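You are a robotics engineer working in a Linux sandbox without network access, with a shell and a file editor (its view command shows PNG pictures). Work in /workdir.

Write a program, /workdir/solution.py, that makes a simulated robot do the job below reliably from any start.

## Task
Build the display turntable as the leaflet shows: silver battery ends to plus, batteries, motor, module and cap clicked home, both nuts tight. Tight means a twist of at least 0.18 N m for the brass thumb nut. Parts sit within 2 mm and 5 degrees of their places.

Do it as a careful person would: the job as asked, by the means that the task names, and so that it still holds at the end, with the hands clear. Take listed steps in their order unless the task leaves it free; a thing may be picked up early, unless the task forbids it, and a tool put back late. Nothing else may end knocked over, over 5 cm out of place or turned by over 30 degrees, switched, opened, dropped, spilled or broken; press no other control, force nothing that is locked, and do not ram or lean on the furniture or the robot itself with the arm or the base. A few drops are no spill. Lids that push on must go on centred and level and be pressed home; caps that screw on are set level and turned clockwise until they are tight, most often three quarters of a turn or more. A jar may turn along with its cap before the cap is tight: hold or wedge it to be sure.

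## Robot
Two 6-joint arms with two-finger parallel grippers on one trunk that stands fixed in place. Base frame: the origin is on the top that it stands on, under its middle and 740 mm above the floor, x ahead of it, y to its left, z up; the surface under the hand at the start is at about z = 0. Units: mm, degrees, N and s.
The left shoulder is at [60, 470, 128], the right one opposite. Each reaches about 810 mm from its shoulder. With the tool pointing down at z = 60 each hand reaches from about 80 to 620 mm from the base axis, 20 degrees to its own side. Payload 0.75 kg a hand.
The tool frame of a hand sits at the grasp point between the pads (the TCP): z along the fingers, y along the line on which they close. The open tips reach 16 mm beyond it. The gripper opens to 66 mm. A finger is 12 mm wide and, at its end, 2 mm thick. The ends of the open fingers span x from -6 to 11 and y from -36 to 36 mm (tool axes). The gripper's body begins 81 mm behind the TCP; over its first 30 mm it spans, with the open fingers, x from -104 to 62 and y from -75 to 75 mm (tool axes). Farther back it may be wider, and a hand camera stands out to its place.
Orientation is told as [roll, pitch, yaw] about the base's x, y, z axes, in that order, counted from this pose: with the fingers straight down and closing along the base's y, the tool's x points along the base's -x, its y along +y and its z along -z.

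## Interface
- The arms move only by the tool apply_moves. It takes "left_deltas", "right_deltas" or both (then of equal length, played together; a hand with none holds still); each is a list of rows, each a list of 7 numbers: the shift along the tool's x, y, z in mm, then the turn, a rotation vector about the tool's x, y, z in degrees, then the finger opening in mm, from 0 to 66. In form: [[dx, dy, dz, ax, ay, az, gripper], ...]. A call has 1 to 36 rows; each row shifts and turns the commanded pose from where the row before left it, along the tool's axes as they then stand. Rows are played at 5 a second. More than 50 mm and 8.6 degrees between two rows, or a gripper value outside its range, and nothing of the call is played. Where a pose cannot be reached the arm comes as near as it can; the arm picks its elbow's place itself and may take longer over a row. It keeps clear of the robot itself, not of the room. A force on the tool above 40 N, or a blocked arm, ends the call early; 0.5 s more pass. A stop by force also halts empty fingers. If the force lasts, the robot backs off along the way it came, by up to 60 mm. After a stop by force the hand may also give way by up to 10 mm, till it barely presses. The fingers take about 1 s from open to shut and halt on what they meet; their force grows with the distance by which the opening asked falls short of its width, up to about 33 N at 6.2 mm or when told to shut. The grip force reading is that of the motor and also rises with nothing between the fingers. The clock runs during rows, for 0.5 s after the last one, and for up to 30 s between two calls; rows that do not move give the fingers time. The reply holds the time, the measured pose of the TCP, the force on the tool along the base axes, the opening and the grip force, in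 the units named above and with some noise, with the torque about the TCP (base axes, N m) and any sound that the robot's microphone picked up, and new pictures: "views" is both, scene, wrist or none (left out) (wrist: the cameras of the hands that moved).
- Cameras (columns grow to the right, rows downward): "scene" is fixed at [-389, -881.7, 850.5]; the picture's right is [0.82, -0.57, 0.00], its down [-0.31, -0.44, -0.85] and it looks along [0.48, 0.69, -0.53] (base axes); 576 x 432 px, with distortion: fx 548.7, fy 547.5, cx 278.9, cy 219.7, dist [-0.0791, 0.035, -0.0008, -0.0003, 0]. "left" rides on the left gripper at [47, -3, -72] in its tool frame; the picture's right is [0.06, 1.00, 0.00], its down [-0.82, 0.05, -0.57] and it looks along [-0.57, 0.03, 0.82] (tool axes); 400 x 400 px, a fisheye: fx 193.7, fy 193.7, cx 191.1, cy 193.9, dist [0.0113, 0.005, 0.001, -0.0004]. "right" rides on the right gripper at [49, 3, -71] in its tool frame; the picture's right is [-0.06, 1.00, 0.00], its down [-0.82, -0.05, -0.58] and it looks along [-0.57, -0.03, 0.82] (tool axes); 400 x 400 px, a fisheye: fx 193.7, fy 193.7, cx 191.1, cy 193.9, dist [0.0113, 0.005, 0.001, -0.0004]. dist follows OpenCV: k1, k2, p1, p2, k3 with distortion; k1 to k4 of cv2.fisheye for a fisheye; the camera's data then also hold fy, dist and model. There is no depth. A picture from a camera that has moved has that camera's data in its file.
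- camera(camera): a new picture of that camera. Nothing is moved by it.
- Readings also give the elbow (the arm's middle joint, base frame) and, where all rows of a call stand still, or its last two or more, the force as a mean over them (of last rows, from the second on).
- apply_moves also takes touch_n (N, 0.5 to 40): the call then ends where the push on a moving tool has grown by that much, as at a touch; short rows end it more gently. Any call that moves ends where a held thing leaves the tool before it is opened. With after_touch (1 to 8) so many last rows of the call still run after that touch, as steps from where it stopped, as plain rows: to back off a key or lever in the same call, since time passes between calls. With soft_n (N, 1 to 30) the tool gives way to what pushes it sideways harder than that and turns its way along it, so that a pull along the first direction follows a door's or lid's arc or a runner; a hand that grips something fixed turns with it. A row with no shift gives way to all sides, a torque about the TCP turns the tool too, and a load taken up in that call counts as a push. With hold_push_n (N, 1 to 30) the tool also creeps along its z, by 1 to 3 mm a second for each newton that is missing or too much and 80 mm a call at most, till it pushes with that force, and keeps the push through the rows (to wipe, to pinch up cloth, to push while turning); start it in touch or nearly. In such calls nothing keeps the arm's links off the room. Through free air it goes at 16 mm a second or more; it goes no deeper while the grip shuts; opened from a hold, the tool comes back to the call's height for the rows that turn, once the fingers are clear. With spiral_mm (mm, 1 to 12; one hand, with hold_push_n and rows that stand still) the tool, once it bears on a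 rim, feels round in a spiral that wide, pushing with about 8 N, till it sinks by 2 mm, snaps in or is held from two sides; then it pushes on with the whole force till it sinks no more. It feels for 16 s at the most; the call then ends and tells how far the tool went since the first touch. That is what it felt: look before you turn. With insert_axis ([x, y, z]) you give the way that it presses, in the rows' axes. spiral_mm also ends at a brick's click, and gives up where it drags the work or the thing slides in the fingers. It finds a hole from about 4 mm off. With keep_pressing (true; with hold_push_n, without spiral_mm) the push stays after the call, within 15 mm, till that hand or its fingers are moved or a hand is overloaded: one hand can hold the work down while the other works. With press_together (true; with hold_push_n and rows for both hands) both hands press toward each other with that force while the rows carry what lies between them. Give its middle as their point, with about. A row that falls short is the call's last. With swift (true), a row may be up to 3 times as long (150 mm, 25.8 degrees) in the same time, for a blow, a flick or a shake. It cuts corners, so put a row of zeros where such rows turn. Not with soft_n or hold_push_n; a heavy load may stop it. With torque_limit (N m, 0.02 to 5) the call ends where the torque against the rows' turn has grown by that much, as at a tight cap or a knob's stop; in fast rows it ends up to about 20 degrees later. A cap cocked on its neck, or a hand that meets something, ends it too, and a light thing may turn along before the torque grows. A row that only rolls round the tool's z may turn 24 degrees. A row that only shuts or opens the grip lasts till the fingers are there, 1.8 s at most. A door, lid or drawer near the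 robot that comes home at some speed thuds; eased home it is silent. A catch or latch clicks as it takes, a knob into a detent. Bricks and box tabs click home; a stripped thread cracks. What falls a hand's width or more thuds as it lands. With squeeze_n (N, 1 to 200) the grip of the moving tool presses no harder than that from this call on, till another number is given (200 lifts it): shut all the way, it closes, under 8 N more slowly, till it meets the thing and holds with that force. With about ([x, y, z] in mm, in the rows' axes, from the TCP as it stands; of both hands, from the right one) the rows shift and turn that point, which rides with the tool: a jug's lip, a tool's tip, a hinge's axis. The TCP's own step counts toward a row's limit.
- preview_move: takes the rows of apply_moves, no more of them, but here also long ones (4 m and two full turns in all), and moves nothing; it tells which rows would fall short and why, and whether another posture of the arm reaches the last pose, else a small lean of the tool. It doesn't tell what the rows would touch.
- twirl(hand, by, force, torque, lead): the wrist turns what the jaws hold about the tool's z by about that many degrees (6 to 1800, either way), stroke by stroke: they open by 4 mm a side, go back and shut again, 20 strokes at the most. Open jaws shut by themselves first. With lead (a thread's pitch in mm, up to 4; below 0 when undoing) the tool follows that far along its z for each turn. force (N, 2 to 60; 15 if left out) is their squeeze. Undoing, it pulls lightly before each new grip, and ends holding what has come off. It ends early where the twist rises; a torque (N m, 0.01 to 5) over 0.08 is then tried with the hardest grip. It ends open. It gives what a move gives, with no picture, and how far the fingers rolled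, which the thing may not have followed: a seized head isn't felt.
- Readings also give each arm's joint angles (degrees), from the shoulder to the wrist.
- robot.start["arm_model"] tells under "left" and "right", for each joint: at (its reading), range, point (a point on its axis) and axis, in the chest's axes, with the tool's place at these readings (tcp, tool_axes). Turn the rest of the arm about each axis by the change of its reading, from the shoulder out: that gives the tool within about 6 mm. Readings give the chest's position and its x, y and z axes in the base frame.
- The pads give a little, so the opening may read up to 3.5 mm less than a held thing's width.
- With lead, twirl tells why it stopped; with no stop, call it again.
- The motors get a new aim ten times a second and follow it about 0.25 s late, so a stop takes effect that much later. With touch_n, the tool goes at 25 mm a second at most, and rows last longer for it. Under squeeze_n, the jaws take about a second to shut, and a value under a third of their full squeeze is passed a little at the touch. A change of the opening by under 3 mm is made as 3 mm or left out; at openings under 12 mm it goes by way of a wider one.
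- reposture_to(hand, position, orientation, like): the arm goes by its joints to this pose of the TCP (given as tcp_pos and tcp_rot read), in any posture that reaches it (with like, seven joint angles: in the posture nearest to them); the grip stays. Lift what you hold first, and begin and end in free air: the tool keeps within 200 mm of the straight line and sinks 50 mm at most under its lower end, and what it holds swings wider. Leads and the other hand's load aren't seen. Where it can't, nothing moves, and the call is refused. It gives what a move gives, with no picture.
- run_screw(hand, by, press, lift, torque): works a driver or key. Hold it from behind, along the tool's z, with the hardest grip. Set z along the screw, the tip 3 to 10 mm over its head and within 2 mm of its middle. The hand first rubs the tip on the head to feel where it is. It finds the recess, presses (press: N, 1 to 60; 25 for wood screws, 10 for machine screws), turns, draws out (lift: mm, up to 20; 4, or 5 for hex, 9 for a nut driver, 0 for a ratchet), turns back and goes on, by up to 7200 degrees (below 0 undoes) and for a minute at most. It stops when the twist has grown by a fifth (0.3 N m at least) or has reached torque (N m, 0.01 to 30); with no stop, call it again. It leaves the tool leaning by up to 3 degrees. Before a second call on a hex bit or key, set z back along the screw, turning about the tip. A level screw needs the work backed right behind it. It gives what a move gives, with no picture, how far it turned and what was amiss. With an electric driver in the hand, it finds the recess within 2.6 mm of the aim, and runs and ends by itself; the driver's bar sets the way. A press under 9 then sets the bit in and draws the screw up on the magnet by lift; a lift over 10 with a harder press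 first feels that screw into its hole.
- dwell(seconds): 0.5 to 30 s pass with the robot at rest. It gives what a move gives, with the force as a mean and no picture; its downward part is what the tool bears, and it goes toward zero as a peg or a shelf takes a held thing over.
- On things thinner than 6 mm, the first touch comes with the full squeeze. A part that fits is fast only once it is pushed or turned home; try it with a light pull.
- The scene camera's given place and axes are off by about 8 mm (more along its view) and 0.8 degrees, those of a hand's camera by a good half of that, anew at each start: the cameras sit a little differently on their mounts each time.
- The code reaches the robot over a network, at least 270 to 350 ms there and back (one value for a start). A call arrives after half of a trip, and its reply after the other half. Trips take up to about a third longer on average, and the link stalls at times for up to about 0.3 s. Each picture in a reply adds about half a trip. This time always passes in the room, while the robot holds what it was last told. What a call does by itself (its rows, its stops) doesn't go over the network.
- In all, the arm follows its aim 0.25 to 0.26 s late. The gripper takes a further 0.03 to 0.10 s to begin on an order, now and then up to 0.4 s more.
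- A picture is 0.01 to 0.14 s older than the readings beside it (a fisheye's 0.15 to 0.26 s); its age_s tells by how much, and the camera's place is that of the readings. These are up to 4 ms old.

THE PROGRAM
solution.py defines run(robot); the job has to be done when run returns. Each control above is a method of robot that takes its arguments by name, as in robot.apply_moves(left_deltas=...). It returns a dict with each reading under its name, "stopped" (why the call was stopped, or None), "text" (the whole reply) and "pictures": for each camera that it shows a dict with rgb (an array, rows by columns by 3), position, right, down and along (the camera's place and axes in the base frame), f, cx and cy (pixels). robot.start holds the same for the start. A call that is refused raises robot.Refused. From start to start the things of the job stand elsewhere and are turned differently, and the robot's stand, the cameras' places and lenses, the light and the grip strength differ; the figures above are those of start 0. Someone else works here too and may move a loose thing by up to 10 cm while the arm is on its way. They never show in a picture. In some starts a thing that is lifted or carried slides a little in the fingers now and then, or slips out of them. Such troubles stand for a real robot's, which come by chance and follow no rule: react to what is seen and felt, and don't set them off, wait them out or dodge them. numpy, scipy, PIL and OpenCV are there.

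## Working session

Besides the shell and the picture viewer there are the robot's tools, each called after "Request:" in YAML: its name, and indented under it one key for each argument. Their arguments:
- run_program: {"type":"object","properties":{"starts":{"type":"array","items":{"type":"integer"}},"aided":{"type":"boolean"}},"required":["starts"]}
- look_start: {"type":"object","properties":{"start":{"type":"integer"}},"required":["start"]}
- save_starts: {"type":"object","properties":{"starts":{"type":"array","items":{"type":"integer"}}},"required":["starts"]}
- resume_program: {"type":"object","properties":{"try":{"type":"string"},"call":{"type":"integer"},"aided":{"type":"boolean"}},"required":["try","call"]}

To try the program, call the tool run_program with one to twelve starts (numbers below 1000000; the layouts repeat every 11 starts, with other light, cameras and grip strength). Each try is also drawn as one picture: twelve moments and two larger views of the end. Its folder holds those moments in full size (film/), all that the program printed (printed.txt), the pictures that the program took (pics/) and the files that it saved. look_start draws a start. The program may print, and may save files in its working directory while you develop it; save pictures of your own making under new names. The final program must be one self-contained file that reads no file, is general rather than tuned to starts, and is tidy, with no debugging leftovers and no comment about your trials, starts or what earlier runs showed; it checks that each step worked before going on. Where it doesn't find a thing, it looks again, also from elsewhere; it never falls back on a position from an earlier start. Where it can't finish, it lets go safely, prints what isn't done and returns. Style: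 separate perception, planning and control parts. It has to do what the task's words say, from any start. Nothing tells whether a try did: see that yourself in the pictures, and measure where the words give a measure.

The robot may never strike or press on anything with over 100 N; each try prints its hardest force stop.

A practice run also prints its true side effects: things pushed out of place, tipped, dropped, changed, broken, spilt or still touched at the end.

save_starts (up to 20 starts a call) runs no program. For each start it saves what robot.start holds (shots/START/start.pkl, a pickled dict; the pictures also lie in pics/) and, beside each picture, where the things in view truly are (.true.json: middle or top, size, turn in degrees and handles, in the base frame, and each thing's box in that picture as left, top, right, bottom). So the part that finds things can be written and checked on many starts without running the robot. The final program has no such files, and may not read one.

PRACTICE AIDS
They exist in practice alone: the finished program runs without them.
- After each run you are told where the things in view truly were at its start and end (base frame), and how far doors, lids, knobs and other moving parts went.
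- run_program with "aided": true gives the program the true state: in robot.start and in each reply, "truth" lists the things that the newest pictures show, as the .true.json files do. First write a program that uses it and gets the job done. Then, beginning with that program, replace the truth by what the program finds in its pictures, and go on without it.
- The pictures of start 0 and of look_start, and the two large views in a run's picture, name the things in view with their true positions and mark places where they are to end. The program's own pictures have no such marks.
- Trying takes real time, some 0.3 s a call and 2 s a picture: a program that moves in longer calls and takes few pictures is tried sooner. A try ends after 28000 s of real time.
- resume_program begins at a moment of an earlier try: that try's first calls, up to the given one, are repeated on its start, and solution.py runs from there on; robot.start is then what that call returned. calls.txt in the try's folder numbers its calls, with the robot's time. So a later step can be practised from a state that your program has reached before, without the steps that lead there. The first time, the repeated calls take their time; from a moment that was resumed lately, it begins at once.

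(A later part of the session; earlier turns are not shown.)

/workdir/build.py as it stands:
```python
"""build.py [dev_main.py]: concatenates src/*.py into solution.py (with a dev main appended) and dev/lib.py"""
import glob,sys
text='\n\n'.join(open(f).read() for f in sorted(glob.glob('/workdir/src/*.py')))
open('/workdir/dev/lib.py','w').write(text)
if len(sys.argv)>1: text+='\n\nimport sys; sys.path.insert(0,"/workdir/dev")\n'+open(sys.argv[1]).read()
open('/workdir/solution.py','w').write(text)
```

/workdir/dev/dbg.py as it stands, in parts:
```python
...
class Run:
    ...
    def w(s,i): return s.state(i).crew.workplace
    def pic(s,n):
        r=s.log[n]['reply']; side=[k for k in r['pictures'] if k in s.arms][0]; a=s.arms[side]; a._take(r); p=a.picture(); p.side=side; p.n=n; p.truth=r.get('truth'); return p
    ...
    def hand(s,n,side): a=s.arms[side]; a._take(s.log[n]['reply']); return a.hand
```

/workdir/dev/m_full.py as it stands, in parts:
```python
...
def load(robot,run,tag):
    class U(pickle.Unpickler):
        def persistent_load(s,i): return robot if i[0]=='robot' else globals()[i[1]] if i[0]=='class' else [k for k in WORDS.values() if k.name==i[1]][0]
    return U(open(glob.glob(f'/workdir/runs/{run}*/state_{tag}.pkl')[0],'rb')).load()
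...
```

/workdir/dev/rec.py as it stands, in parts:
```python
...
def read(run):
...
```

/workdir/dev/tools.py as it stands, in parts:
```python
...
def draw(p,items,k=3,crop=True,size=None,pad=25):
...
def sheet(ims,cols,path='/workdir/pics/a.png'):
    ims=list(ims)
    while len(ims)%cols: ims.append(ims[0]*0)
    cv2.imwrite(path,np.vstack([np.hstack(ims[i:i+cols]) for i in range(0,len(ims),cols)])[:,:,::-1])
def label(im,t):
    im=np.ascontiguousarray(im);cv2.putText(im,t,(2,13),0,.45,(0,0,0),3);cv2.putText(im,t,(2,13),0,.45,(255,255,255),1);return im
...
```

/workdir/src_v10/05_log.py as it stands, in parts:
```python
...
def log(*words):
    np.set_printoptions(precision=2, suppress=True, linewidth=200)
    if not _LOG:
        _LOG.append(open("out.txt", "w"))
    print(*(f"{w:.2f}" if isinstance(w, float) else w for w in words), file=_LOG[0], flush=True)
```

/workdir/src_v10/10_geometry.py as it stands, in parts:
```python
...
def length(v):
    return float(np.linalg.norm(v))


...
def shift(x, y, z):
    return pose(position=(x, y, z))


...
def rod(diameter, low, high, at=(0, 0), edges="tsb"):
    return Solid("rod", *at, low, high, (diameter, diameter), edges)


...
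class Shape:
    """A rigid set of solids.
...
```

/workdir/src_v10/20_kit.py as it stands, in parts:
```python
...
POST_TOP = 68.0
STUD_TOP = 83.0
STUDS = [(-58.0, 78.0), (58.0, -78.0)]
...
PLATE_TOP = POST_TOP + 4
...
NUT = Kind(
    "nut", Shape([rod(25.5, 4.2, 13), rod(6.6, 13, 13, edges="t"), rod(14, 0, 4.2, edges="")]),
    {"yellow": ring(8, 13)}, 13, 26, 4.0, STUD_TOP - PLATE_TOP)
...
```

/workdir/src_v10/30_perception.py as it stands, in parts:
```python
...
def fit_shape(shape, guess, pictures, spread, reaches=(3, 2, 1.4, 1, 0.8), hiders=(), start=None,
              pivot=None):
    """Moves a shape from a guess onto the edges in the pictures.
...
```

View /workdir/pics/a.png

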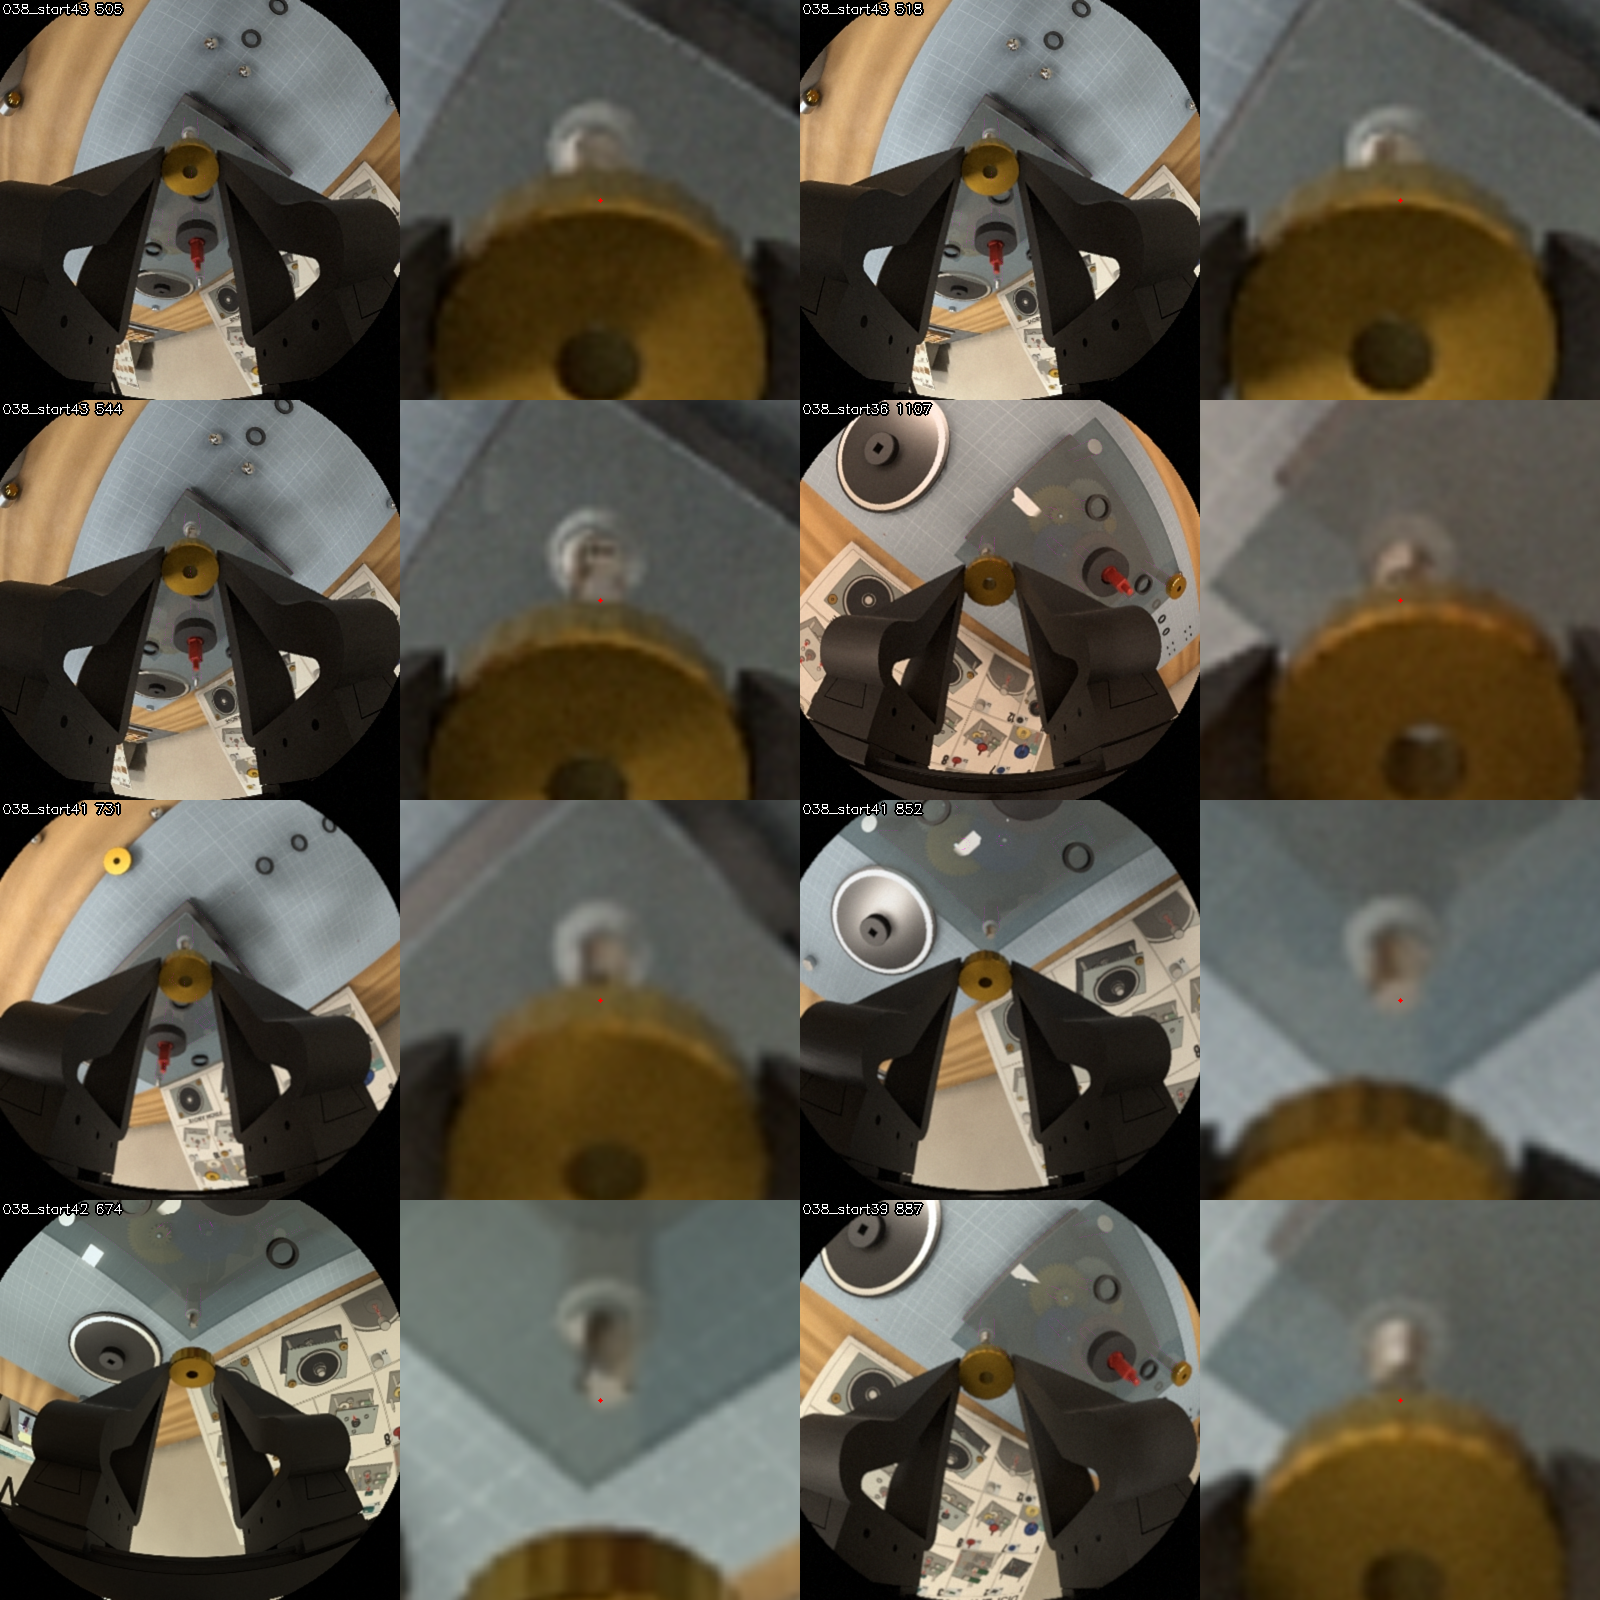

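```bash
cd /workdir && awk '/STEP 10 /,0' runs/038_start43*/out.txt | grep -v glide | cut -c1-190 | head -70
```

```text
STEP 10 nut call 703 sim 1440.90 wall 754.97 cpu 52.56
  inspect left [('nut', [220.7, 47.8, 7.1], 0, np.float64(0.67)), ('ball', [229.3, 102.8, 10.9], 0, np.float64(0.56)), ('ball', [267.1, 102.2, 10.0], 0, np.float64(0.51))]
PLAN nut left 8.45 (14.0, 26) (array([127., -60.,   0.]), 0.0)
  track [-1.44 -0.34 -0.07 -0.1  -0.26 -0.  ] 0.63 0.63 98
  track [-0.38  0.36 -0.37 -0.01 -0.37 -0.  ] 0.47 0.47 98
  miss [ 0.44  0.52 -0.56] [ 0.68 -1.23  2.71]
  closed 24.80 [-0.44  1.87  3.41]
  inhand [-0.08  0.14 -0.22  0.51  1.88  0.01] 0.66 0.71
    pic 720 held [ 3.48 -0.03 21.2 ] tilt 0.82 w 24.80 [([132.0, -61.0, 46.0], 180)] 
  inspect right [('nut', [128.3, -65.0, -4.8], 0, np.float64(0.39))]
  strays [([128.0, -65.0, 11.0], 179, np.float64(0.69)), ([128.0, -65.0, 11.0], 176, np.float64(0.69)), ([128.0, -65.0, 11.0], 175, np.float64(0.69))]
PLAN nut right 50.01 (179.0, 26) (array([ 127., -120.,   13.]), 180.0)
  track [-0.52  0.27  0.    0.17  0.03  0.  ] 0.68 0.54 85
  track [-0.05 -0.09  0.    0.16  0.16  0.  ] 0.50 0.40 85
  miss [ 0.03 -0.28 -0.3 ] [-0.66 -6.31  0.97]
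  closed 24.80 [ 0.09 -3.82  2.16]
  inhand [ 0.01  0.   -0.29  1.02  0.27  0.  ] 0.65 0.63
    pic 754 held [ 2.5  -0.06  6.48] tilt 179.46 w 24.80 [([132.0, -116.0, 39.0], 177)] 
  inspect right [('nut', [126.9, -121.1, -3.3], 0, np.float64(0.63))]
PLAN nut right 0.00 (0.0, 26) None
  track [ 0.02 -0.06 -0.05 -0.35  0.03 -0.  ] 0.65 0.65 97
  track [-0.24 -0.49 -0.16 -0.31  0.03 -0.  ] 0.45 0.45 97
  miss [0.01 0.37 0.39] [ 0.21 -0.29  2.35]
  closed 24.50 [-0.66 -2.11  2.55]
  inhand [ 0.27  0.85 -0.44  5.63 -1.5  -0.  ] 0.50 0.53
    pic 785 held [ 1.04  0.   20.47] tilt 0.16 w 24.50 [([369.0, -121.0, 119.0], 178)] ERR right nut| -0.60 0.64 -3.94 -0.04 0.88
  chassis [-0.47  0.17 -0.01 -0.01 -0.    0.06] 0.68 174
  at [-0.2   0.01 12.97]
  down 2.28 
  chassis [ 0.33  0.48  0.42  0.01  0.   -0.09] 0.62 567
  seated [ 1.21 -0.02 -2.32 -0.48 -4.82  0.01] 0.71 1.00 194
  chassis [ 0.63  0.1   0.31  0.01 -0.    0.02] 0.66 563
  seated [ 0.95  0.65 -2.86  0.24 -3.53  0.01] 0.69 1.00 187
  grip [ 0.37 -0.32  1.04]
  stroke 0.30 [-1.74 -0.59  0.3 ] 146.03 0.09 24.10
  grip [-0.48 -0.8  -0.63]
  stroke 0.30 [-2.11 -0.27 -0.8 ] 145.82 0.10 24.10
  grip [ 1.3  -1.19 -1.37]
  stroke 0.30 [-1.74  0.9  -1.83] 145.20 0.10 24.10
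  grip [ 0.84 -0.79 -3.14]
  stroke 0.30 [-1.34  1.52 -3.22] 144.48 0.09 24.10
  grip [ 0.52 -0.82 -1.43]
  stroke 0.30 [-1.64 -1.   -1.59] 142.81 0.15 24.50
  grip [-0.76  0.18 -0.73]
  stroke 0.30 [-1.93 -0.36 -0.69] 142.94 0.06 24.10
  grip [-0.27 -0.91 -2.83]
  stroke 0.30 [-1.42  0.41 -2.94] 142.77 0.13 24.10
  grip [-0.06 -0.67 -2.09]
  stroke 0.30 [-1.37  0.02 -2.42] 141.68 0.11 24.10
  grip [-1.55 -2.28 -3.3 ]
  stroke 0.30 [-1.36 -2.64 -3.43] 141.02 0.15 24.50
  grip [-0.64  0.14 -3.69]
  stroke 0.30 [-1.51 -0.09 -3.7 ] 141.05 0.07 24.10
  grip [-1.79 -0.45 -1.38]
  stroke 0.30 [-1.88 -1.58 -1.58] 140.63 0.09 24.10
  grip [-0.34  1.41 -0.93]
  stroke 0.30 [-1.49 -0.42 -1.21] 141.01 0.10 24.10
TROUBLE the nut does not run down its thread
  chassis [ 2.05  0.89  0.22 -0.04  0.   -0.85] 0.64 524
  seated [-0.16  0.89 -3.25  0.71 -5.13 -0.  ] 0.73 1.00 177
  grip [-0.34  0.34  0.23]
  stroke 0.30 [-1.65 -0.05 -0.31] 146.16 0.11 24.80
  grip [ 0.37 -0.38 -0.87]
  stroke 0.30 [-1.77  0.58 -1.34] 145.94 0.10 24.80
  grip [-1.77 -0.59 -1.9 ]
  stroke 0.30 [-2.29 -0.8  -2.19] 145.17 0.12 24.80
  grip [-0.25 -0.38 -3.06]
  stroke 0.30 [-2.34  0.95 -4.04] 144.55 0.10 24.10
  grip [ 0.75 -1.42 -1.17]
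  stroke 0.30 [-2.69  1.18 -1.33] 143.50 0.11 24.10
```

```bash
cd /workdir && python3 build.py dev/m_full.py >/dev/null && cat dev/rec.py && cat > dev/t110.py <<'EOF'
# nut attempts: lateral offset nut-stud at the stall by (a) used chassis, (b) local post fit
from dbg import *
import re,sys
out=[]
for d in sorted(glob.glob('/workdir/runs/03[68]_start*')):
    run=d.split('/')[-1]; T=open(d+'/out.txt').read()
    for step in (9,10):
        if f'STEP {step} ' not in T: continue
        L=T.split(f'STEP {step} ')[1].split('STEP')[0].splitlines()
        att=[]
        for i,l in enumerate(L):
            if l.startswith('    pic'): n=int(l.split()[1])
            if l.startswith('  down'): att.append((n,float(l.split()[1]),np.array(re.findall(r'\[([^\]]*)\]',L[i-1])[0].split(),float)))
        if not att: continue
        R=Run(run,att[0][0]-2,att[-1][0]+40); w=R.w(step)
        for n,D,miss in att:
            p=R.pic(n); held=[e for e in R.notes if e['n']==n and 'inhand' in e['name']][-1]['args']['held']
            # the hand at the stall: lowest within the next calls
            hs=[]
            for m in range(n+1,n+30):
                if m not in R.log or R.log[m]['reply'].get('pictures'): break
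                if R.log[m]['reply'][p.side+'_gripper_width']>28: break
                hs.append(R.hand(m,p.side))
            h=min(hs,key=lambda h:h[2,3]); p._slopes={}; p.calibration=None
            out.append(dict(run=run,step=step,n=n,D=D,miss=miss,p=p,held=held,nut=h@held,chassis=w.chassis,plate=w.built[8].pose))
pickle.dump(out,open('nutatt.pkl','wb')); print(len(out))
EOF
cd dev && time python3 t110.py
```

```text
import pickle, time
class Rec:
    """Logs every call and reply of a try."""
    def __init__(s, robot):
        s._r=robot; s.start=robot.start; s.Refused=robot.Refused
        s._f=open('log.pkl','wb'); s.n=0; s.t0=time.time(); s._put('start',{},robot.start)
    def _put(s,name,k,r):
        pickle.dump(dict(name=name,args=k,reply=r,n=s.n,wall=time.time()-s.t0),s._f); s._f.flush()
    def __getattr__(s,name):
        def call(**k):
            s.n+=1
            r=getattr(s._r,name)(**k); s._put(name,k,r); return r
        return call
    def note(s,tag,**k): s._put('note:'+tag,k,None)
def read(run):
    import glob
    p=glob.glob(f'/workdir/runs/{run}*/log.pkl')[0]
    out=[]
    with open(p,'rb') as f:
        while True:
            try: out.append(pickle.load(f))
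            except (EOFError,pickle.UnpicklingError): return out
47
real	0m2.991s
user	0m1.951s
sys	0m1.067s
```

```bash
cd /workdir/dev && cat > t111.py <<'EOF'
from dbg import *
A=pickle.load(open('nutatt.pkl','rb'))
POST=Shape([rod(11.75,POST_TOP,POST_TOP,edges='t'),rod(6,PLATE_TOP,STUD_TOP,edges='ts')],spacing=0.6)
POST1=Shape([rod(11.75,POST_TOP-1,POST_TOP,edges='t')],spacing=0.6)
ims=[]
for a in A:
    p=a['p']; place=a['chassis']@shift(*STUDS[a['step']-9],0)
    hid=[(NUT.shape,p.hand@a['held'])]
    s=f"{a['run'][4:]:8} {a['step']:2} {p.side[0]} D{a['D']:5.1f} used {length(a['miss'][:2]):.1f} {a['miss'][:2]} old {(a['nut']-place)[:2,3]}"
    for sh in (POST,POST1):
        f=max((fit_shape(sh,place,[p],(2,2,.1,.01,.01,.01),(2.5,2,1.4,1,.8),hiders=hid,start=place@shift(x,y,0)) for x,y in((0,0),(1.5,0),(-1.5,0),(0,1.5),(0,-1.5))),key=lambda f:f.score)
        d=(a['nut']-f.pose)[:2,3]; s+=f" | {length(d):.1f} {d} {f.score:.2f} {f.points}"
        if sh is POST: ims.append(label(draw(p,[(sh,f.pose,hid)],8,True,200,8),f"{a['run'][9:]} {a['D']:.1f}"))
    print(s)
sheet(ims,8)
EOF
python3 t111.py
```

```text
start22   9 l D  5.2 used 0.1 [ 0.07 -0.04] old [0.19 0.1 ] | 0.2 [0.12 0.19] 0.61 83 | 0.3 [0.26 0.09] 0.69 53
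start22  10 l D  5.0 used 0.4 [ 0.38 -0.07] old [ 0.6  -0.06] | 1.3 [ 0.79 -0.97] 0.50 116 | 1.2 [ 0.88 -0.86] 0.52 61
start23   9 l D  6.0 used 0.4 [-0.32 -0.24] old [0.62 0.62] | 0.8 [-0.16  0.78] 0.39 92 | 0.7 [0.06 0.69] 0.29 59
start23  10 l D  7.6 used 0.6 [ 0.37 -0.52] old [ 0.37 -0.52] | 2.1 [2.06 0.53] 0.42 110 | 2.1 [2.06 0.54] 0.42 61
start24   9 r D  8.6 used 2.0 [0.44 1.99] old [-0.88  1.41] | 1.8 [0.48 1.73] 0.18 115 | 6.2 [-5.81  2.23] 0.22 61
start24   9 r D  4.7 used 2.5 [1.91 1.55] old [0.45 0.86] | 2.2 [1.44 1.64] 0.24 115 | 3.9 [ 1.99 -3.4 ] 0.24 61
start24  10 l D  4.5 used 1.9 [ 1.24 -1.4 ] old [ 1.24 -1.4 ] | 2.1 [ 1.06 -1.85] 0.45 116 | 2.0 [ 1.02 -1.74] 0.44 61
start27   9 l D  5.3 used 1.0 [0.93 0.28] old [-0.43 -0.1 ] | 0.3 [-0.14  0.29] 0.79 31 | 0.3 [-0.14  0.29] 0.79 31
start27  10 r D  8.8 used 0.4 [-0.13  0.41] old [-0.7   0.31] | 1.2 [-1.17  0.3 ] 0.53 103 | 1.2 [-1.23  0.13] 0.43 61
start27  10 r D  5.1 used 1.4 [1.42 0.27] old [0.68 0.33] | 0.4 [0.34 0.29] 0.48 102 | 0.8 [0.48 0.58] 0.47 61
start29   9 l D  5.8 used 0.2 [-0.07 -0.14] old [-0.25 -0.28] | 0.5 [ 0.39 -0.35] 0.76 48 | 0.5 [ 0.4  -0.32] 0.75 41
start29  10 l D  5.2 used 0.8 [0.81 0.  ] old [ 1.67 -0.08] | 1.1 [ 0.69 -0.91] 0.55 116 | 1.1 [ 0.66 -0.92] 0.58 61
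start30   9 l D  5.0 used 1.0 [ 0.54 -0.87] old [-0.07 -0.44] | 0.6 [ 0.28 -0.51] 0.46 87 | 0.6 [ 0.35 -0.45] 0.65 56
start30  10 l D  5.8 used 0.2 [0.13 0.12] old [0.39 0.06] | 0.2 [-0.01 -0.25] 0.38 115 | 0.3 [0.35 0.04] 0.51 61
start31   9 l D  5.7 used 0.8 [-0.6  -0.48] old [ 0.16 -0.52] | 0.3 [ 0.01 -0.29] 0.78 47 | 0.3 [ 0.06 -0.25] 0.77 39
start31  10 l D  5.1 used 1.6 [ 1.37 -0.91] old [ 1.47 -0.91] | 1.4 [ 1.26 -0.59] 0.45 115 | 0.7 [ 0.4  -0.53] 0.40 61
start33   9 l D  6.2 used 0.9 [-0.1   0.92] old [-0.12  0.51] | 0.1 [-0.03  0.14] 0.80 38 | 0.1 [-0.04  0.14] 0.80 37
start33  10 l D  4.9 used 0.2 [-0.17  0.14] old [0.37 0.32] | 0.8 [ 0.4  -0.64] 0.51 116 | 1.0 [ 0.48 -0.88] 0.59 61
start34   9 l D  6.4 used 0.3 [-0.11  0.24] old [0.71 1.26] | 0.4 [-0.06  0.39] 0.53 108 | 0.4 [-0.05  0.45] 0.60 61
start34  10 l D  4.9 used 0.3 [ 0.24 -0.09] old [-1.13 -1.1 ] | 1.1 [ 0.72 -0.9 ] 0.40 116 | 1.5 [-1.48  0.08] 0.28 61
start35   9 l D  4.9 used 0.2 [-0.15  0.09] old [-0.15  0.08] | 0.2 [-0.15  0.08] 0.00 0 | 0.2 [-0.15  0.08] 0.00 0
start35  10 r D  5.3 used 1.2 [1.11 0.52] old [ 0.45 -0.04] | 0.9 [0.83 0.33] 0.30 116 | 0.4 [ 0.02 -0.36] 0.30 61
start36   9 l D  5.9 used 0.5 [-0.47  0.02] old [0.11 0.08] | 0.5 [0.21 0.43] 0.68 75 | 0.5 [0.33 0.34] 0.76 47
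start36  10 r D  7.5 used 0.7 [-0.18  0.68] old [ 0.86 -1.08] | 1.4 [ 0.92 -1.04] 0.63 38 | 1.4 [ 0.93 -1.06] 0.61 35
start37   9 l D  5.5 used 1.1 [-1.05 -0.11] old [-0.49 -0.44] | 0.1 [ 0.02 -0.06] 0.69 68 | 0.2 [ 0.06 -0.18] 0.80 44
start37  10 l D  5.0 used 0.1 [-0.01 -0.09] old [1.   0.32] | 1.0 [ 0.37 -0.95] 0.55 115 | 0.9 [ 0.41 -0.79] 0.63 61
start38   9 l D  5.7 used 0.5 [-0.38 -0.26] old [-0.15 -0.2 ] | 0.5 [-0.12  0.46] 0.61 76 | 0.4 [-0.07  0.36] 0.75 48
start38  10 r D  4.9 used 0.7 [0.55 0.36] old [-0.1  -0.13] | 1.0 [0.94 0.4 ] 0.40 116 | 3.5 [-3.52 -0.19] 0.30 61
start39   9 l D  4.8 used 0.4 [-0.14 -0.37] old [-0.28 -0.16] | 0.0 [0.02 0.05] 0.80 35 | 0.1 [0.02 0.05] 0.80 35
start39  10 r D  9.1 used 0.8 [0.77 0.23] old [ 0.44 -0.14] | 1.5 [1.15 0.97] 0.53 78 | 1.4 [1.02 0.98] 0.49 47
start39  10 r D  6.0 used 1.0 [-0.78 -0.69] old [-3.03 -2.8 ] | 0.1 [-0.01  0.06] 0.44 99 | 0.2 [-0.1   0.19] 0.48 54
start40   9 l D  5.2 used 0.6 [-0.4  -0.42] old [ 0.32 -0.44] | 1.1 [ 1.   -0.52] 0.69 43 | 1.1 [ 1.02 -0.47] 0.69 38
start40  10 l D  4.7 used 0.3 [ 0.29 -0.01] old [ 0.63 -0.55] | 0.7 [ 0.32 -0.62] 0.36 105 | 0.7 [ 0.28 -0.62] 0.43 61
start41   9 l D  8.7 used 0.3 [-0.33  0.08] old [1.05 0.45] | 1.1 [1.02 0.36] 0.61 46 | 1.1 [1.05 0.42] 0.59 40
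start41   9 l D  5.1 used 0.9 [-0.81 -0.45] old [0.38 0.14] | 0.4 [0.34 0.14] 0.62 42 | 0.4 [0.34 0.15] 0.63 39
start41  10 l D  8.3 used 0.6 [-0.03 -0.59] old [-0.05 -1.62] | 1.3 [ 0.58 -1.18] 0.47 115 | 1.3 [ 0.48 -1.22] 0.52 61
start41  10 l D  5.5 used 0.2 [0.02 0.18] old [-0.27 -0.93] | 0.3 [ 0.29 -0.15] 0.51 100 | 0.5 [ 0.45 -0.27] 0.47 61
start42   9 l D  4.4 used 0.7 [-0.65 -0.06] old [ 0.29 -0.61] | 0.5 [ 0.01 -0.49] 0.51 90 | 0.5 [ 0.23 -0.43] 0.57 54
start42  10 l D  9.7 used 0.5 [-0.27  0.43] old [-0.25  0.33] | 0.3 [ 0.1  -0.26] 0.47 115 | 2.4 [-1.58  1.85] 0.29 61
start42  10 l D  4.2 used 1.0 [ 0.98 -0.36] old [ 1.22 -0.64] | 1.9 [ 1.48 -1.19] 0.48 116 | 2.4 [1.32 2.02] 0.32 61
start43   9 l D  8.7 used 0.6 [-0.27  0.57] old [-1.92  0.45] | 1.3 [-1.34 -0.  ] 0.64 33 | 1.3 [-1.34 -0.  ] 0.64 33
start43   9 l D  8.4 used 0.4 [ 0.31 -0.3 ] old [-1.82 -1.37] | 1.8 [-1.24 -1.27] 0.58 27 | 1.8 [-1.24 -1.29] 0.57 29
start43   9 l D  8.3 used 0.9 [ 0.46 -0.74] old [-0.52 -1.58] | 1.9 [ 0.09 -1.94] 0.61 50 | 1.9 [ 0.1  -1.91] 0.70 40
start43   9 l D  8.0 used 1.0 [-0.43  0.92] old [-3.65  0.72] | 3.4 [-3.4   0.45] 0.54 74 | 3.3 [-3.29  0.42] 0.55 44
start43   9 r D 21.3 used 0.9 [-0.67  0.65] old [-0.89  0.67] | 3.7 [ 2.16 -3.04] 0.30 28 | 3.7 [ 2.16 -3.05] 0.30 28
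start43   9 r D  6.4 used 0.7 [-0.56  0.34] old [-0.94  0.42] | 0.5 [-0.45 -0.07] 0.36 89 | 0.7 [-0.62  0.21] 0.40 49
start43  10 r D  2.3 used 0.9 [-0.57 -0.66] old [-0.07 -0.5 ] | 0.9 [-0.43 -0.83] 0.72 25 | 0.9 [-0.43 -0.83] 0.72 25
```

View /workdir/pics/a.png

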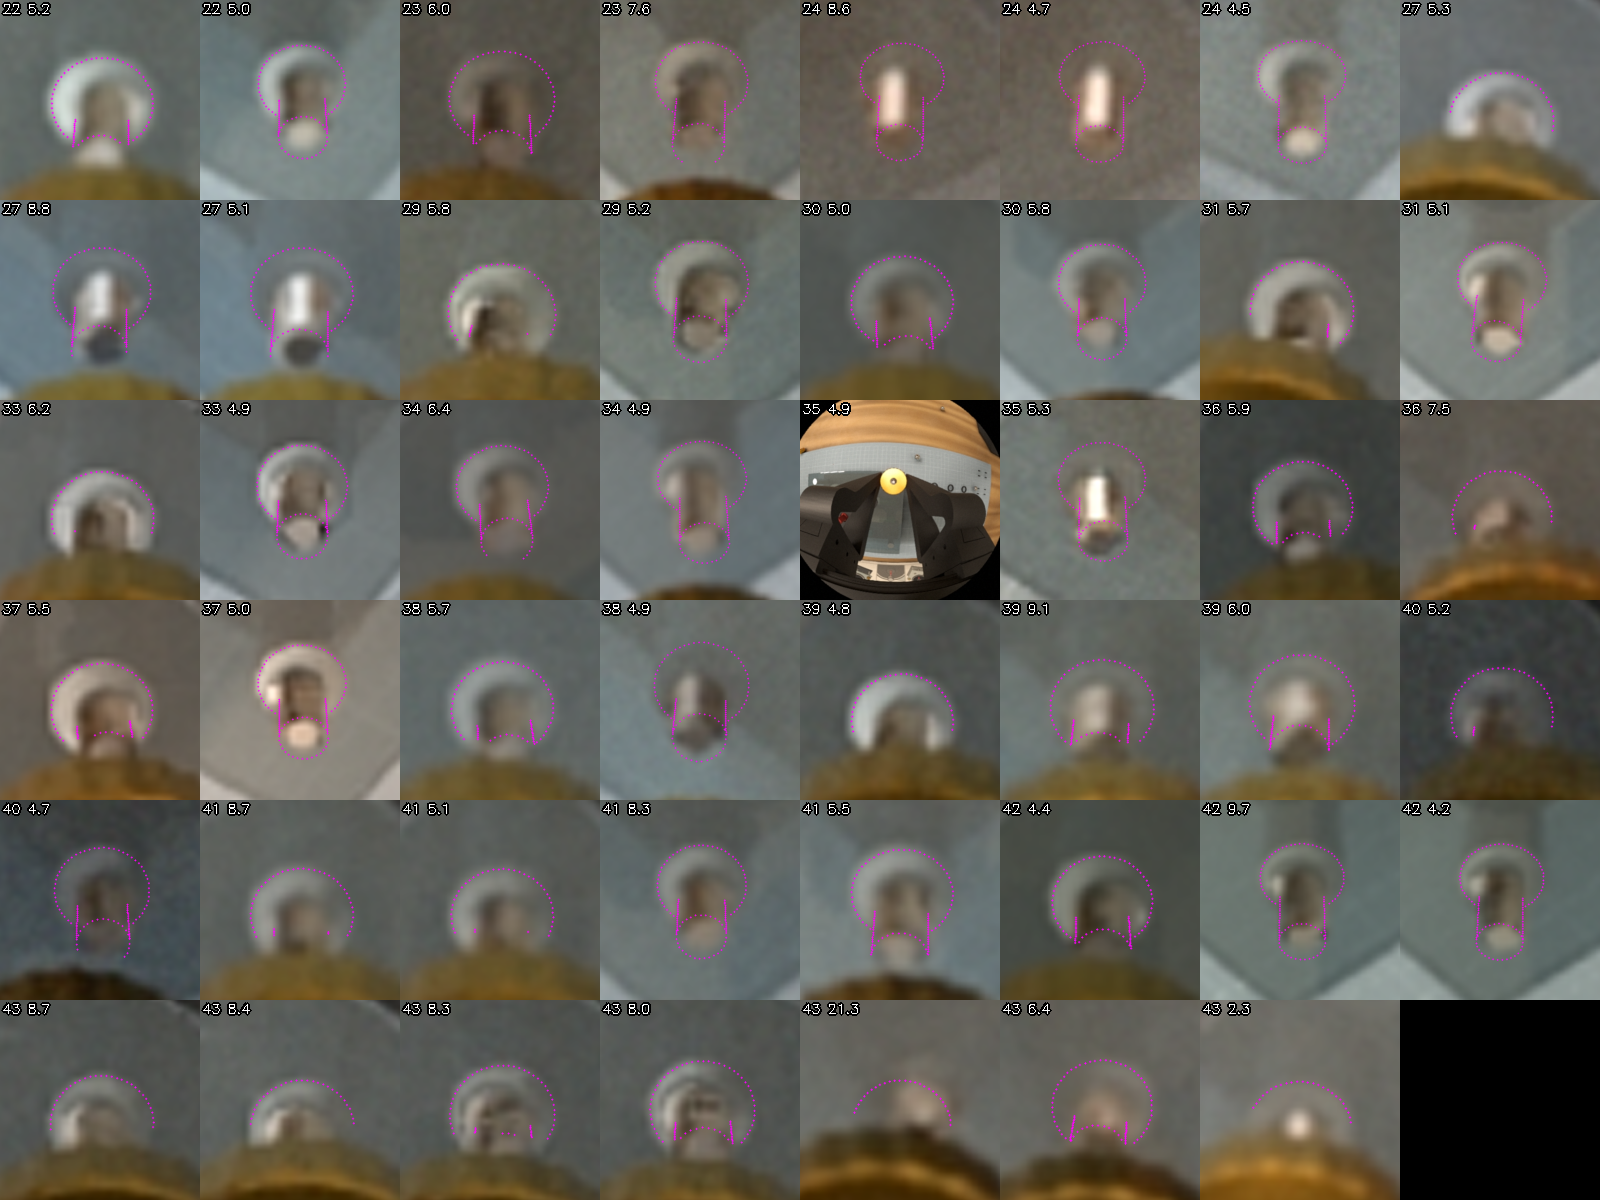

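```bash
cd /workdir && cat src/15_chain.py | sed -n 1,98p; python3 - <<'EOF'
import glob,re
n=0
for f in sorted(glob.glob('/workdir/runs/038*/out.txt')):
    T=open(f).read()
    if 'STEP 4 ' not in T: continue
    L=T.split('STEP 4 ')[1].split('STEP')[0].splitlines()
    D=[i for i,l in enumerate(L) if l.startswith('  down')]
    if float(L[D[0]].split()[1])>5 and n<4:
        n+=1; print(f.split('/')[-2],[l[:40] for l in L if l.startswith('PLAN')])
        j=max(i for i in range(D[0]) if L[i].startswith('    pic'))
        for l in L[j+1:D[0]+1]: print(l[:130])
EOF
```

```text
JOINTS = [0, 1, 3, 4, 5, 6]


class Chain:
    """An arm's kinematics."""

    WAIST_FRICTION = 0.23  # degrees

    def __init__(self, start, side):
        model = start["arm_model"][side]
        chest = np.array(start["chest position"], float)
        self.rest = np.array(model["at"], float)[JOINTS]
        self.limits = np.array(model["range"], float)[JOINTS]
        self.points = np.array(model["point"], float)[JOINTS] + chest
        self.axes = unit(np.array(model["axis"], float)[JOINTS])
        self.tool = pose(Rotation.from_matrix(np.array(model["tool_axes"]).T).as_matrix(),
                         np.array(model["tcp"]) + chest)
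        self.base = np.eye(4)
        self.clockwise = np.eye(6)[5] * np.sign(self.axes[5] @ self.tool[:3, 2])
        self.wrist = carry(inverse(self.tool), self.points[4])
        self.span = length(self.points[2] - self.shoulder) + length(self.points[4] - self.points[2])

    @property
    def shoulder(self):
        return self.points[1]

    def relocate(self, change):
        """Corrects where the arm stands."""
        self.base, self.tool = change @ self.base, change @ self.tool
        self.points, self.axes = carry(change, self.points), self.axes @ change[:3, :3].T

    def links(self, joints):
        """The joints' axes and points, and the tool's pose."""
        rotation, offset = np.eye(3), np.zeros(3)
        axes, points = np.empty((6, 3)), np.empty((6, 3))
        for k in range(6):
            axes[k], points[k] = rotation @ self.axes[k], rotation @ self.points[k] + offset
            rotation = rotation @ turn(self.axes[k] * (joints[k] - self.rest[k]))
            offset = points[k] - rotation @ self.points[k]
        return axes, points, pose(rotation, offset) @ self.tool

    def forward(self, joints):
        return self.links(joints)[2]

    def jacobian(self, joints, point=(0, 0, 0)):
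        """Shift of a point of the tool, and the tool's turn, per degree of each joint."""
        axes, points, tool = self.links(joints)
        return np.vstack([np.cross(axes, carry(tool, point) - points).T * RAD, axes.T]), tool

    def elbow_corners(self, joints):
        """The outer corners of the bent upper arm."""
        axes, points, _ = self.links(joints)
        upward = turn(axes[1] * -12.2) @ unit(points[2] - points[1])
        return points[1] + 317 * upward + np.outer((70, -70), axes[1])

    def stretch(self, frame):
        """The share of its full length that the arm needs for that pose."""
        return length(carry(frame, self.wrist) - self.shoulder) / self.span

    def inverse(self, frame, seed=None):
        """Joint angles for a pose, or None if it is out of reach."""
        if self.stretch(frame) > 0.998:
            return None
        joints = self._seed(frame) if seed is None else np.array(seed, float)
        for _ in range(25):
            jacobian, tool = self.jacobian(joints)
            error = np.r_[frame[:3, 3] - tool[:3, 3], turn_of(frame[:3, :3] @ tool[:3, :3].T)]
            if abs(error).max() < 2e-3:
                joints[5] = wrap(joints[5]) if seed is None else joints[5]
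                return joints
            step = np.linalg.lstsq(jacobian, error, rcond=None)[0]
            joints = joints + step * min(1.0, 25 / abs(step).max())
        return None

    def refine(self, frame, joints):
        """Joint angles for a pose that these ones nearly give."""
        exact = self.inverse(frame, joints)
        return joints if exact is None else exact

    def dead_band(self, joints):
        """How far the motors' aims lead joints that rest: the middle of that band, and half its width."""
        axes, points, _ = self.links(joints)
        elbow, wrist = np.cross(points[[2, 4]] - self.shoulder, -Z) @ axes[1]
        return (np.array([0, -wrist / 400, (elbow - wrist) / 450, 0, 0, 0]),
                np.array([self.WAIST_FRICTION, 0.11 + wrist / 830, 0.36, 0, 0, 0.18]))

    def holding(self, joints, motion=0.0):
        """The motors' aim that holds these joint angles, or brings the joints there by that motion."""
        sag, friction = self.dead_band(joints)
        return joints + sag + friction * np.clip(motion / 0.1, -1, 1)

    def _seed(self, frame):
        bearing = heading(carry(frame, self.wrist) - self.shoulder)
        joints = np.array([bearing * self.axes[0, 2], 15.0, 85.0, 0.0, 80.0, 0.0])
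        axes, _, tool = self.links(joints)
        level = turn_between(frame[:3, 2], tool[:3, 2]) @ frame[:3, 0]
        joints[5] = np.arctan2(np.cross(tool[:3, 0], level) @ axes[5], tool[:3, 0] @ level) / RAD
        return joints
038_start33 ['PLAN white gear right 2.42 (13.0, 13) No']
  chassis [-0.14 -0.07 -0.04 -0.   -0.01 -0.06] 0.68 328
     glide [-0.25 -3.17 27.41] [-0.31  0.27  0.28] [-1.7 -3.4  1.5] 0 
     glide [-0.17 -2.36 24.71] [-0.31  0.27  0.19] [-1.  -4.5  0.4] 0 
     glide [ 0.02 -1.76 23.11] [-0.31  0.27  0.19] [-1.5 -3.7  0.7] 0 
     glide [-0.83 -0.88 19.28] [-0.39  0.33  0.3 ] [-1.6 -4.3  0.2] 0 
     glide [-0.74  0.26 17.59] [-0.3   0.28  0.31] [-1.1 -2.9  2.4] 0 
  at [-0.74  0.26 17.59]
     glide [-0.63  0.59 17.21] [-0.22  0.22  0.32] [-1.5 -2.   1.9] 0.41 
     glide [-0.03  1.48 16.33] [0.   0.2  0.35] [0.7 2.5 3. ] 0.33 
     glide [-0.25  1.29 14.33] [0.   0.2  0.36] [0.6 1.8 5.5] 0 
     glide [-0.12  1.18 14.14] [-0.04  0.12  0.24] [1.3 2.1 6.5] 0.61 
  down 14.14 
038_start34 ['PLAN white gear right 2.99 (13.0, 13) No']
  chassis [-0.2  -0.91  0.07  0.03  0.03 -0.17] 0.63 331
     glide [ 1.58 -1.87 26.47] [-0.58  0.05 -0.28] [2.4 2.5 0.5] 1.20 
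     glide [ 0.81 -0.7  26.87] [-0.41 -0.06 -0.28] [1.  0.9 0.7] 2.59 
     glide [ 0.09  1.14 25.53] [-0.1  -0.14 -0.23] [0.7 1.5 1.5] 2.26 
     glide [-0.54 -0.09 19.97] [-0.4  -0.06 -0.22] [3.8 7.3 2.2] 0 
     glide [-0.47  0.27 19.85] [-0.26 -0.04 -0.28] [1.8 5.1 1.5] 0.87 
     glide [-0.23  0.55 18.75] [-0.15 -0.22 -0.09] [2.5 5.4 2.1] 0.70 
     glide [-0.26  0.32 15.85] [-0.24 -0.16 -0.07] [2.3 4.9 1.6] 0 
  at [-0.26  0.32 15.85]
     glide [-0.18  0.03 13.65] [-0.24 -0.16 -0.05] [4.3 8.4 3.9] 0 
     glide [-0.08 -0.07 13.55] [-0.23 -0.16 -0.15] [1.2 0.9 3.3] 0.70 
     glide [ 0.02  0.03 13.55] [-0.23 -0.16 -0.15] [3.7 5.8 6.9] 1.50 
  down 13.55 
038_start35 ['PLAN white gear right 0.02 (0.0, 13) Non']
  chassis [-0.09 -0.16 -0.04  0.02  0.01 -0.04] 0.69 272
     glide [-1.17 -1.97 28.33] [-0.54  0.26  0.07] [-2.8 -5.3 -0.7] 0 
     glide [-1.22 -1.77 24.56] [-0.8   0.42  0.06] [-3.9 -8.  -0.9] 0 
     glide [-0.88 -1.15 22.65] [-0.71  0.37  0.05] [-4.8 -7.2 -1.2] 0 
     glide [-0.51 -0.73 19.36] [-0.88  0.47  0.04] [-5.  -8.9 -1.1] 0 
     glide [ 0.01 -0.34 17.56] [-0.88  0.47  0.03] [-5.9 -8.2 -0.9] 0 
  at [ 0.01 -0.34 17.56]
     glide [ 0.93  1.47 17.73] [-0.54  0.25  0.12] [-1.2 -2.9  2.1] 0.96 
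     glide [ 1.47  1.98 16.02] [-0.46  0.2   0.1 ] [-2.7 -3.5  0.8] 0.05 
     glide [ 2.27  3.36 15.19] [-0.21  0.04  0.09] [0.5 0.1 2.2] 0.03 
     glide [ 2.3   3.39 14.98] [-0.12 -0.02  0.08] [0.3 1.1 6.7] 0.62 
  down 14.98 
038_start40 ['PLAN white gear right 3.79 (20.0, 13) No']
  chassis [-0.33  0.82  0.05  0.05  0.04  0.04] 0.63 405
     glide [ 1.61 -0.58 29.66] [ 0.02 -0.01 -0.03] [2.1 2.1 3.4] 0.12 
     glide [ 0.99 -0.93 26.94] [-0.08  0.05 -0.14] [1.7 2.9 3.4] 0 
     glide [-0.29 -0.42 24.92] [-0.08  0.06 -0.16] [1.8 1.5 2.8] 0 
     glide [-0.33 -0.62 22.44] [ 0.   -0.   -0.09] [0.9 3.7 2.9] 0 
     glide [-0.2  -0.08 21.47] [ 0.14  0.02 -0.07] [0.6 1.8 2.9] 0.03 
     glide [-0.3   0.05 17.95] [ 0.05  0.07 -0.08] [0.6 1.4 2.6] 0 
  at [-0.3   0.05 17.95]
     glide [-0.21  0.41 16.04] [-0.03  0.12 -0.09] [ 0.8 -0.6  2.4] 0 
     glide [-0.18  0.38 13.64] [-0.03  0.11 -0.01] [1.  2.4 2.9] 0 
     glide [-0.28  0.38 13.44] [-0.03  0.11 -0.01] [0.9 2.8 7.7] 0.60 
  down 13.44 
```

```bash
cd /workdir/dev && cat pushes.py; python3 pushes.py 036 038 2>&1 | cut -c1-200 | head -150
```

```text
import re,glob,sys,numpy as np,collections
for run in sys.argv[1:]:
  for f in sorted(glob.glob(f'/workdir/runs/{run}*/out.txt')):
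    L=open(f).readlines()
    for i,l in enumerate(L):
        if l.startswith('STEP'): k=l.split()[2]
        if l.startswith('  down') and 'glide' in L[i-1] and k in('battery','module','motor','cap') and float(l.split()[1])>(6.2 if k!='module' else 5.3):
            V=lambda l:[np.array(x.split(),float) for x in re.findall(r'\[([^\]]*)\]',l)]
            s=f.split('/')[-2][-2:]+' '+k+' '+' '.join(f'{V(m)[0][2]:.1f}({np.hypot(*V(m)[0][:2]):.1f}|{V(m)[2][2]:.0f})' for m in L[i-3:i] if 'glide' in m)+' ::'
            for m in L[i+1:i+14]:
                if 'push' in m: s+=f' {float(m.split()[1]):.0f}N {V(m)[0][2]:.1f}({np.hypot(*V(m)[0][:2]):.1f})'+('SNAP' if 'snap' in m else '')
                else: break
            print(s)
23 cap 10.7(0.5|3) 8.6(0.8|3) 8.1(0.7|6) :: 6N 8.1(0.5) 11N 7.4(1.5) 16N 0.8(3.3) 16N -0.5(3.0) 16N -0.6(3.0) 21N -2.9(3.1) 21N -3.1(2.9) 26N -3.2(3.0) 31N -3.4(3.1) 33N -3.5(3.0) 33N -3.6(3.0)
26 battery 8.3(0.6|2) 7.1(0.8|3) 6.8(0.6|6) :: 6N 4.8(0.7) 6N 4.3(0.6) 11N 0.5(0.6)SNAP
27 module 6.9(1.0|5) 5.9(1.5|8) 5.8(1.5|10) :: 6N 5.8(1.5) 11N 5.5(1.1) 16N 5.5(1.2) 21N 5.2(1.0) 26N 3.9(0.6) 26N 1.7(0.9) 26N -0.1(0.5)SNAP
28 battery 8.2(0.1|3) 8.0(0.1|4) 7.3(0.4|6) :: 6N 4.8(1.0) 6N 4.5(1.0) 11N 2.0(1.2) 11N -0.7(1.2)SNAP
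28 module 8.3(1.1|3) 5.8(1.2|6) 5.6(1.0|11) :: 6N 5.5(0.9) 11N 4.2(0.2) 11N 4.2(0.3) 16N -0.1(0.9)SNAP
29 motor 7.6(0.7|1) 7.4(0.4|7) :: 6N 4.2(0.7) 6N 3.6(0.7) 11N 3.1(0.7) 16N -0.4(0.8)SNAP
33 motor 8.6(0.3|2) 8.2(0.6|7) :: 6N 6.9(0.8) 6N 6.5(0.8) 11N 4.4(0.9) 11N 3.8(0.8) 16N 0.2(0.5)SNAP
33 cap 11.2(0.2|3) 9.4(0.4|3) 9.1(0.9|8) :: 6N 9.2(0.8) 11N 8.5(0.9) 16N 8.3(0.9) 21N 2.7(2.1) 21N 0.7(2.5) 21N 0.7(1.9) 26N 0.5(2.4) 31N -2.7(3.5) 31N -2.6(3.1) 33N -2.7(3.3) 33N -2.7(3.4)
34 module 7.6(0.3|4) 5.6(0.4|5) 5.4(0.5|10) :: 6N 5.3(0.4) 11N 5.1(0.3) 16N 4.8(0.3) 21N 4.5(0.2) 26N 4.1(0.5) 31N 4.2(0.4) 33N 4.1(0.5) 33N -1.4(1.3)SNAP
34 cap 8.2(0.9|2) 7.0(1.1|6) 6.5(1.8|8) :: 6N 6.4(0.7) 11N 4.8(0.8) 11N 4.1(0.8) 16N 0.2(1.2)SNAP
36 motor 8.2(0.3|2) 7.6(0.4|6) :: 6N 6.5(0.5) 6N 5.6(0.4) 11N 3.7(0.5) 11N 3.5(0.5) 16N -1.2(0.6)SNAP
37 cap 8.2(0.1|4) 7.9(0.0|5) 7.8(0.6|6) :: 6N 7.2(2.7) 11N 4.8(3.1) 11N 4.4(2.9) 16N 0.5(3.8)SNAP
38 cap 8.4(0.6|3) 6.8(1.1|6) 6.7(1.3|6) :: 6N 6.6(1.6) 11N 4.3(1.8) 11N 3.9(1.7) 16N 0.0(2.2)SNAP
39 battery 8.5(0.5|3) 8.1(0.6|6) :: 6N 5.7(1.4) 6N 4.2(1.6) 6N 4.1(1.7) 11N 1.0(1.6) 11N -0.6(1.7)SNAP
42 cap 10.1(0.3|3) 7.3(0.5|2) 7.1(0.6|7) :: 6N 5.1(0.5) 6N 3.6(0.5) 6N 2.9(0.5) 11N 1.9(0.6) 16N -2.2(0.6)SNAP
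43 battery 7.8(0.6|2) 6.9(0.8|4) 6.3(0.9|6) :: 6N 4.5(0.6) 6N 4.4(0.6) 11N 2.8(0.6) 11N -0.2(0.6)SNAP
43 motor 9.0(2.9|1) 8.3(4.1|3) 8.1(4.1|6) :: 6N 8.0(4.4) 11N 7.8(4.5) 16N 6.7(3.6) 16N 6.6(3.4) 21N 5.9(2.8) 26N 3.8(1.5)
```

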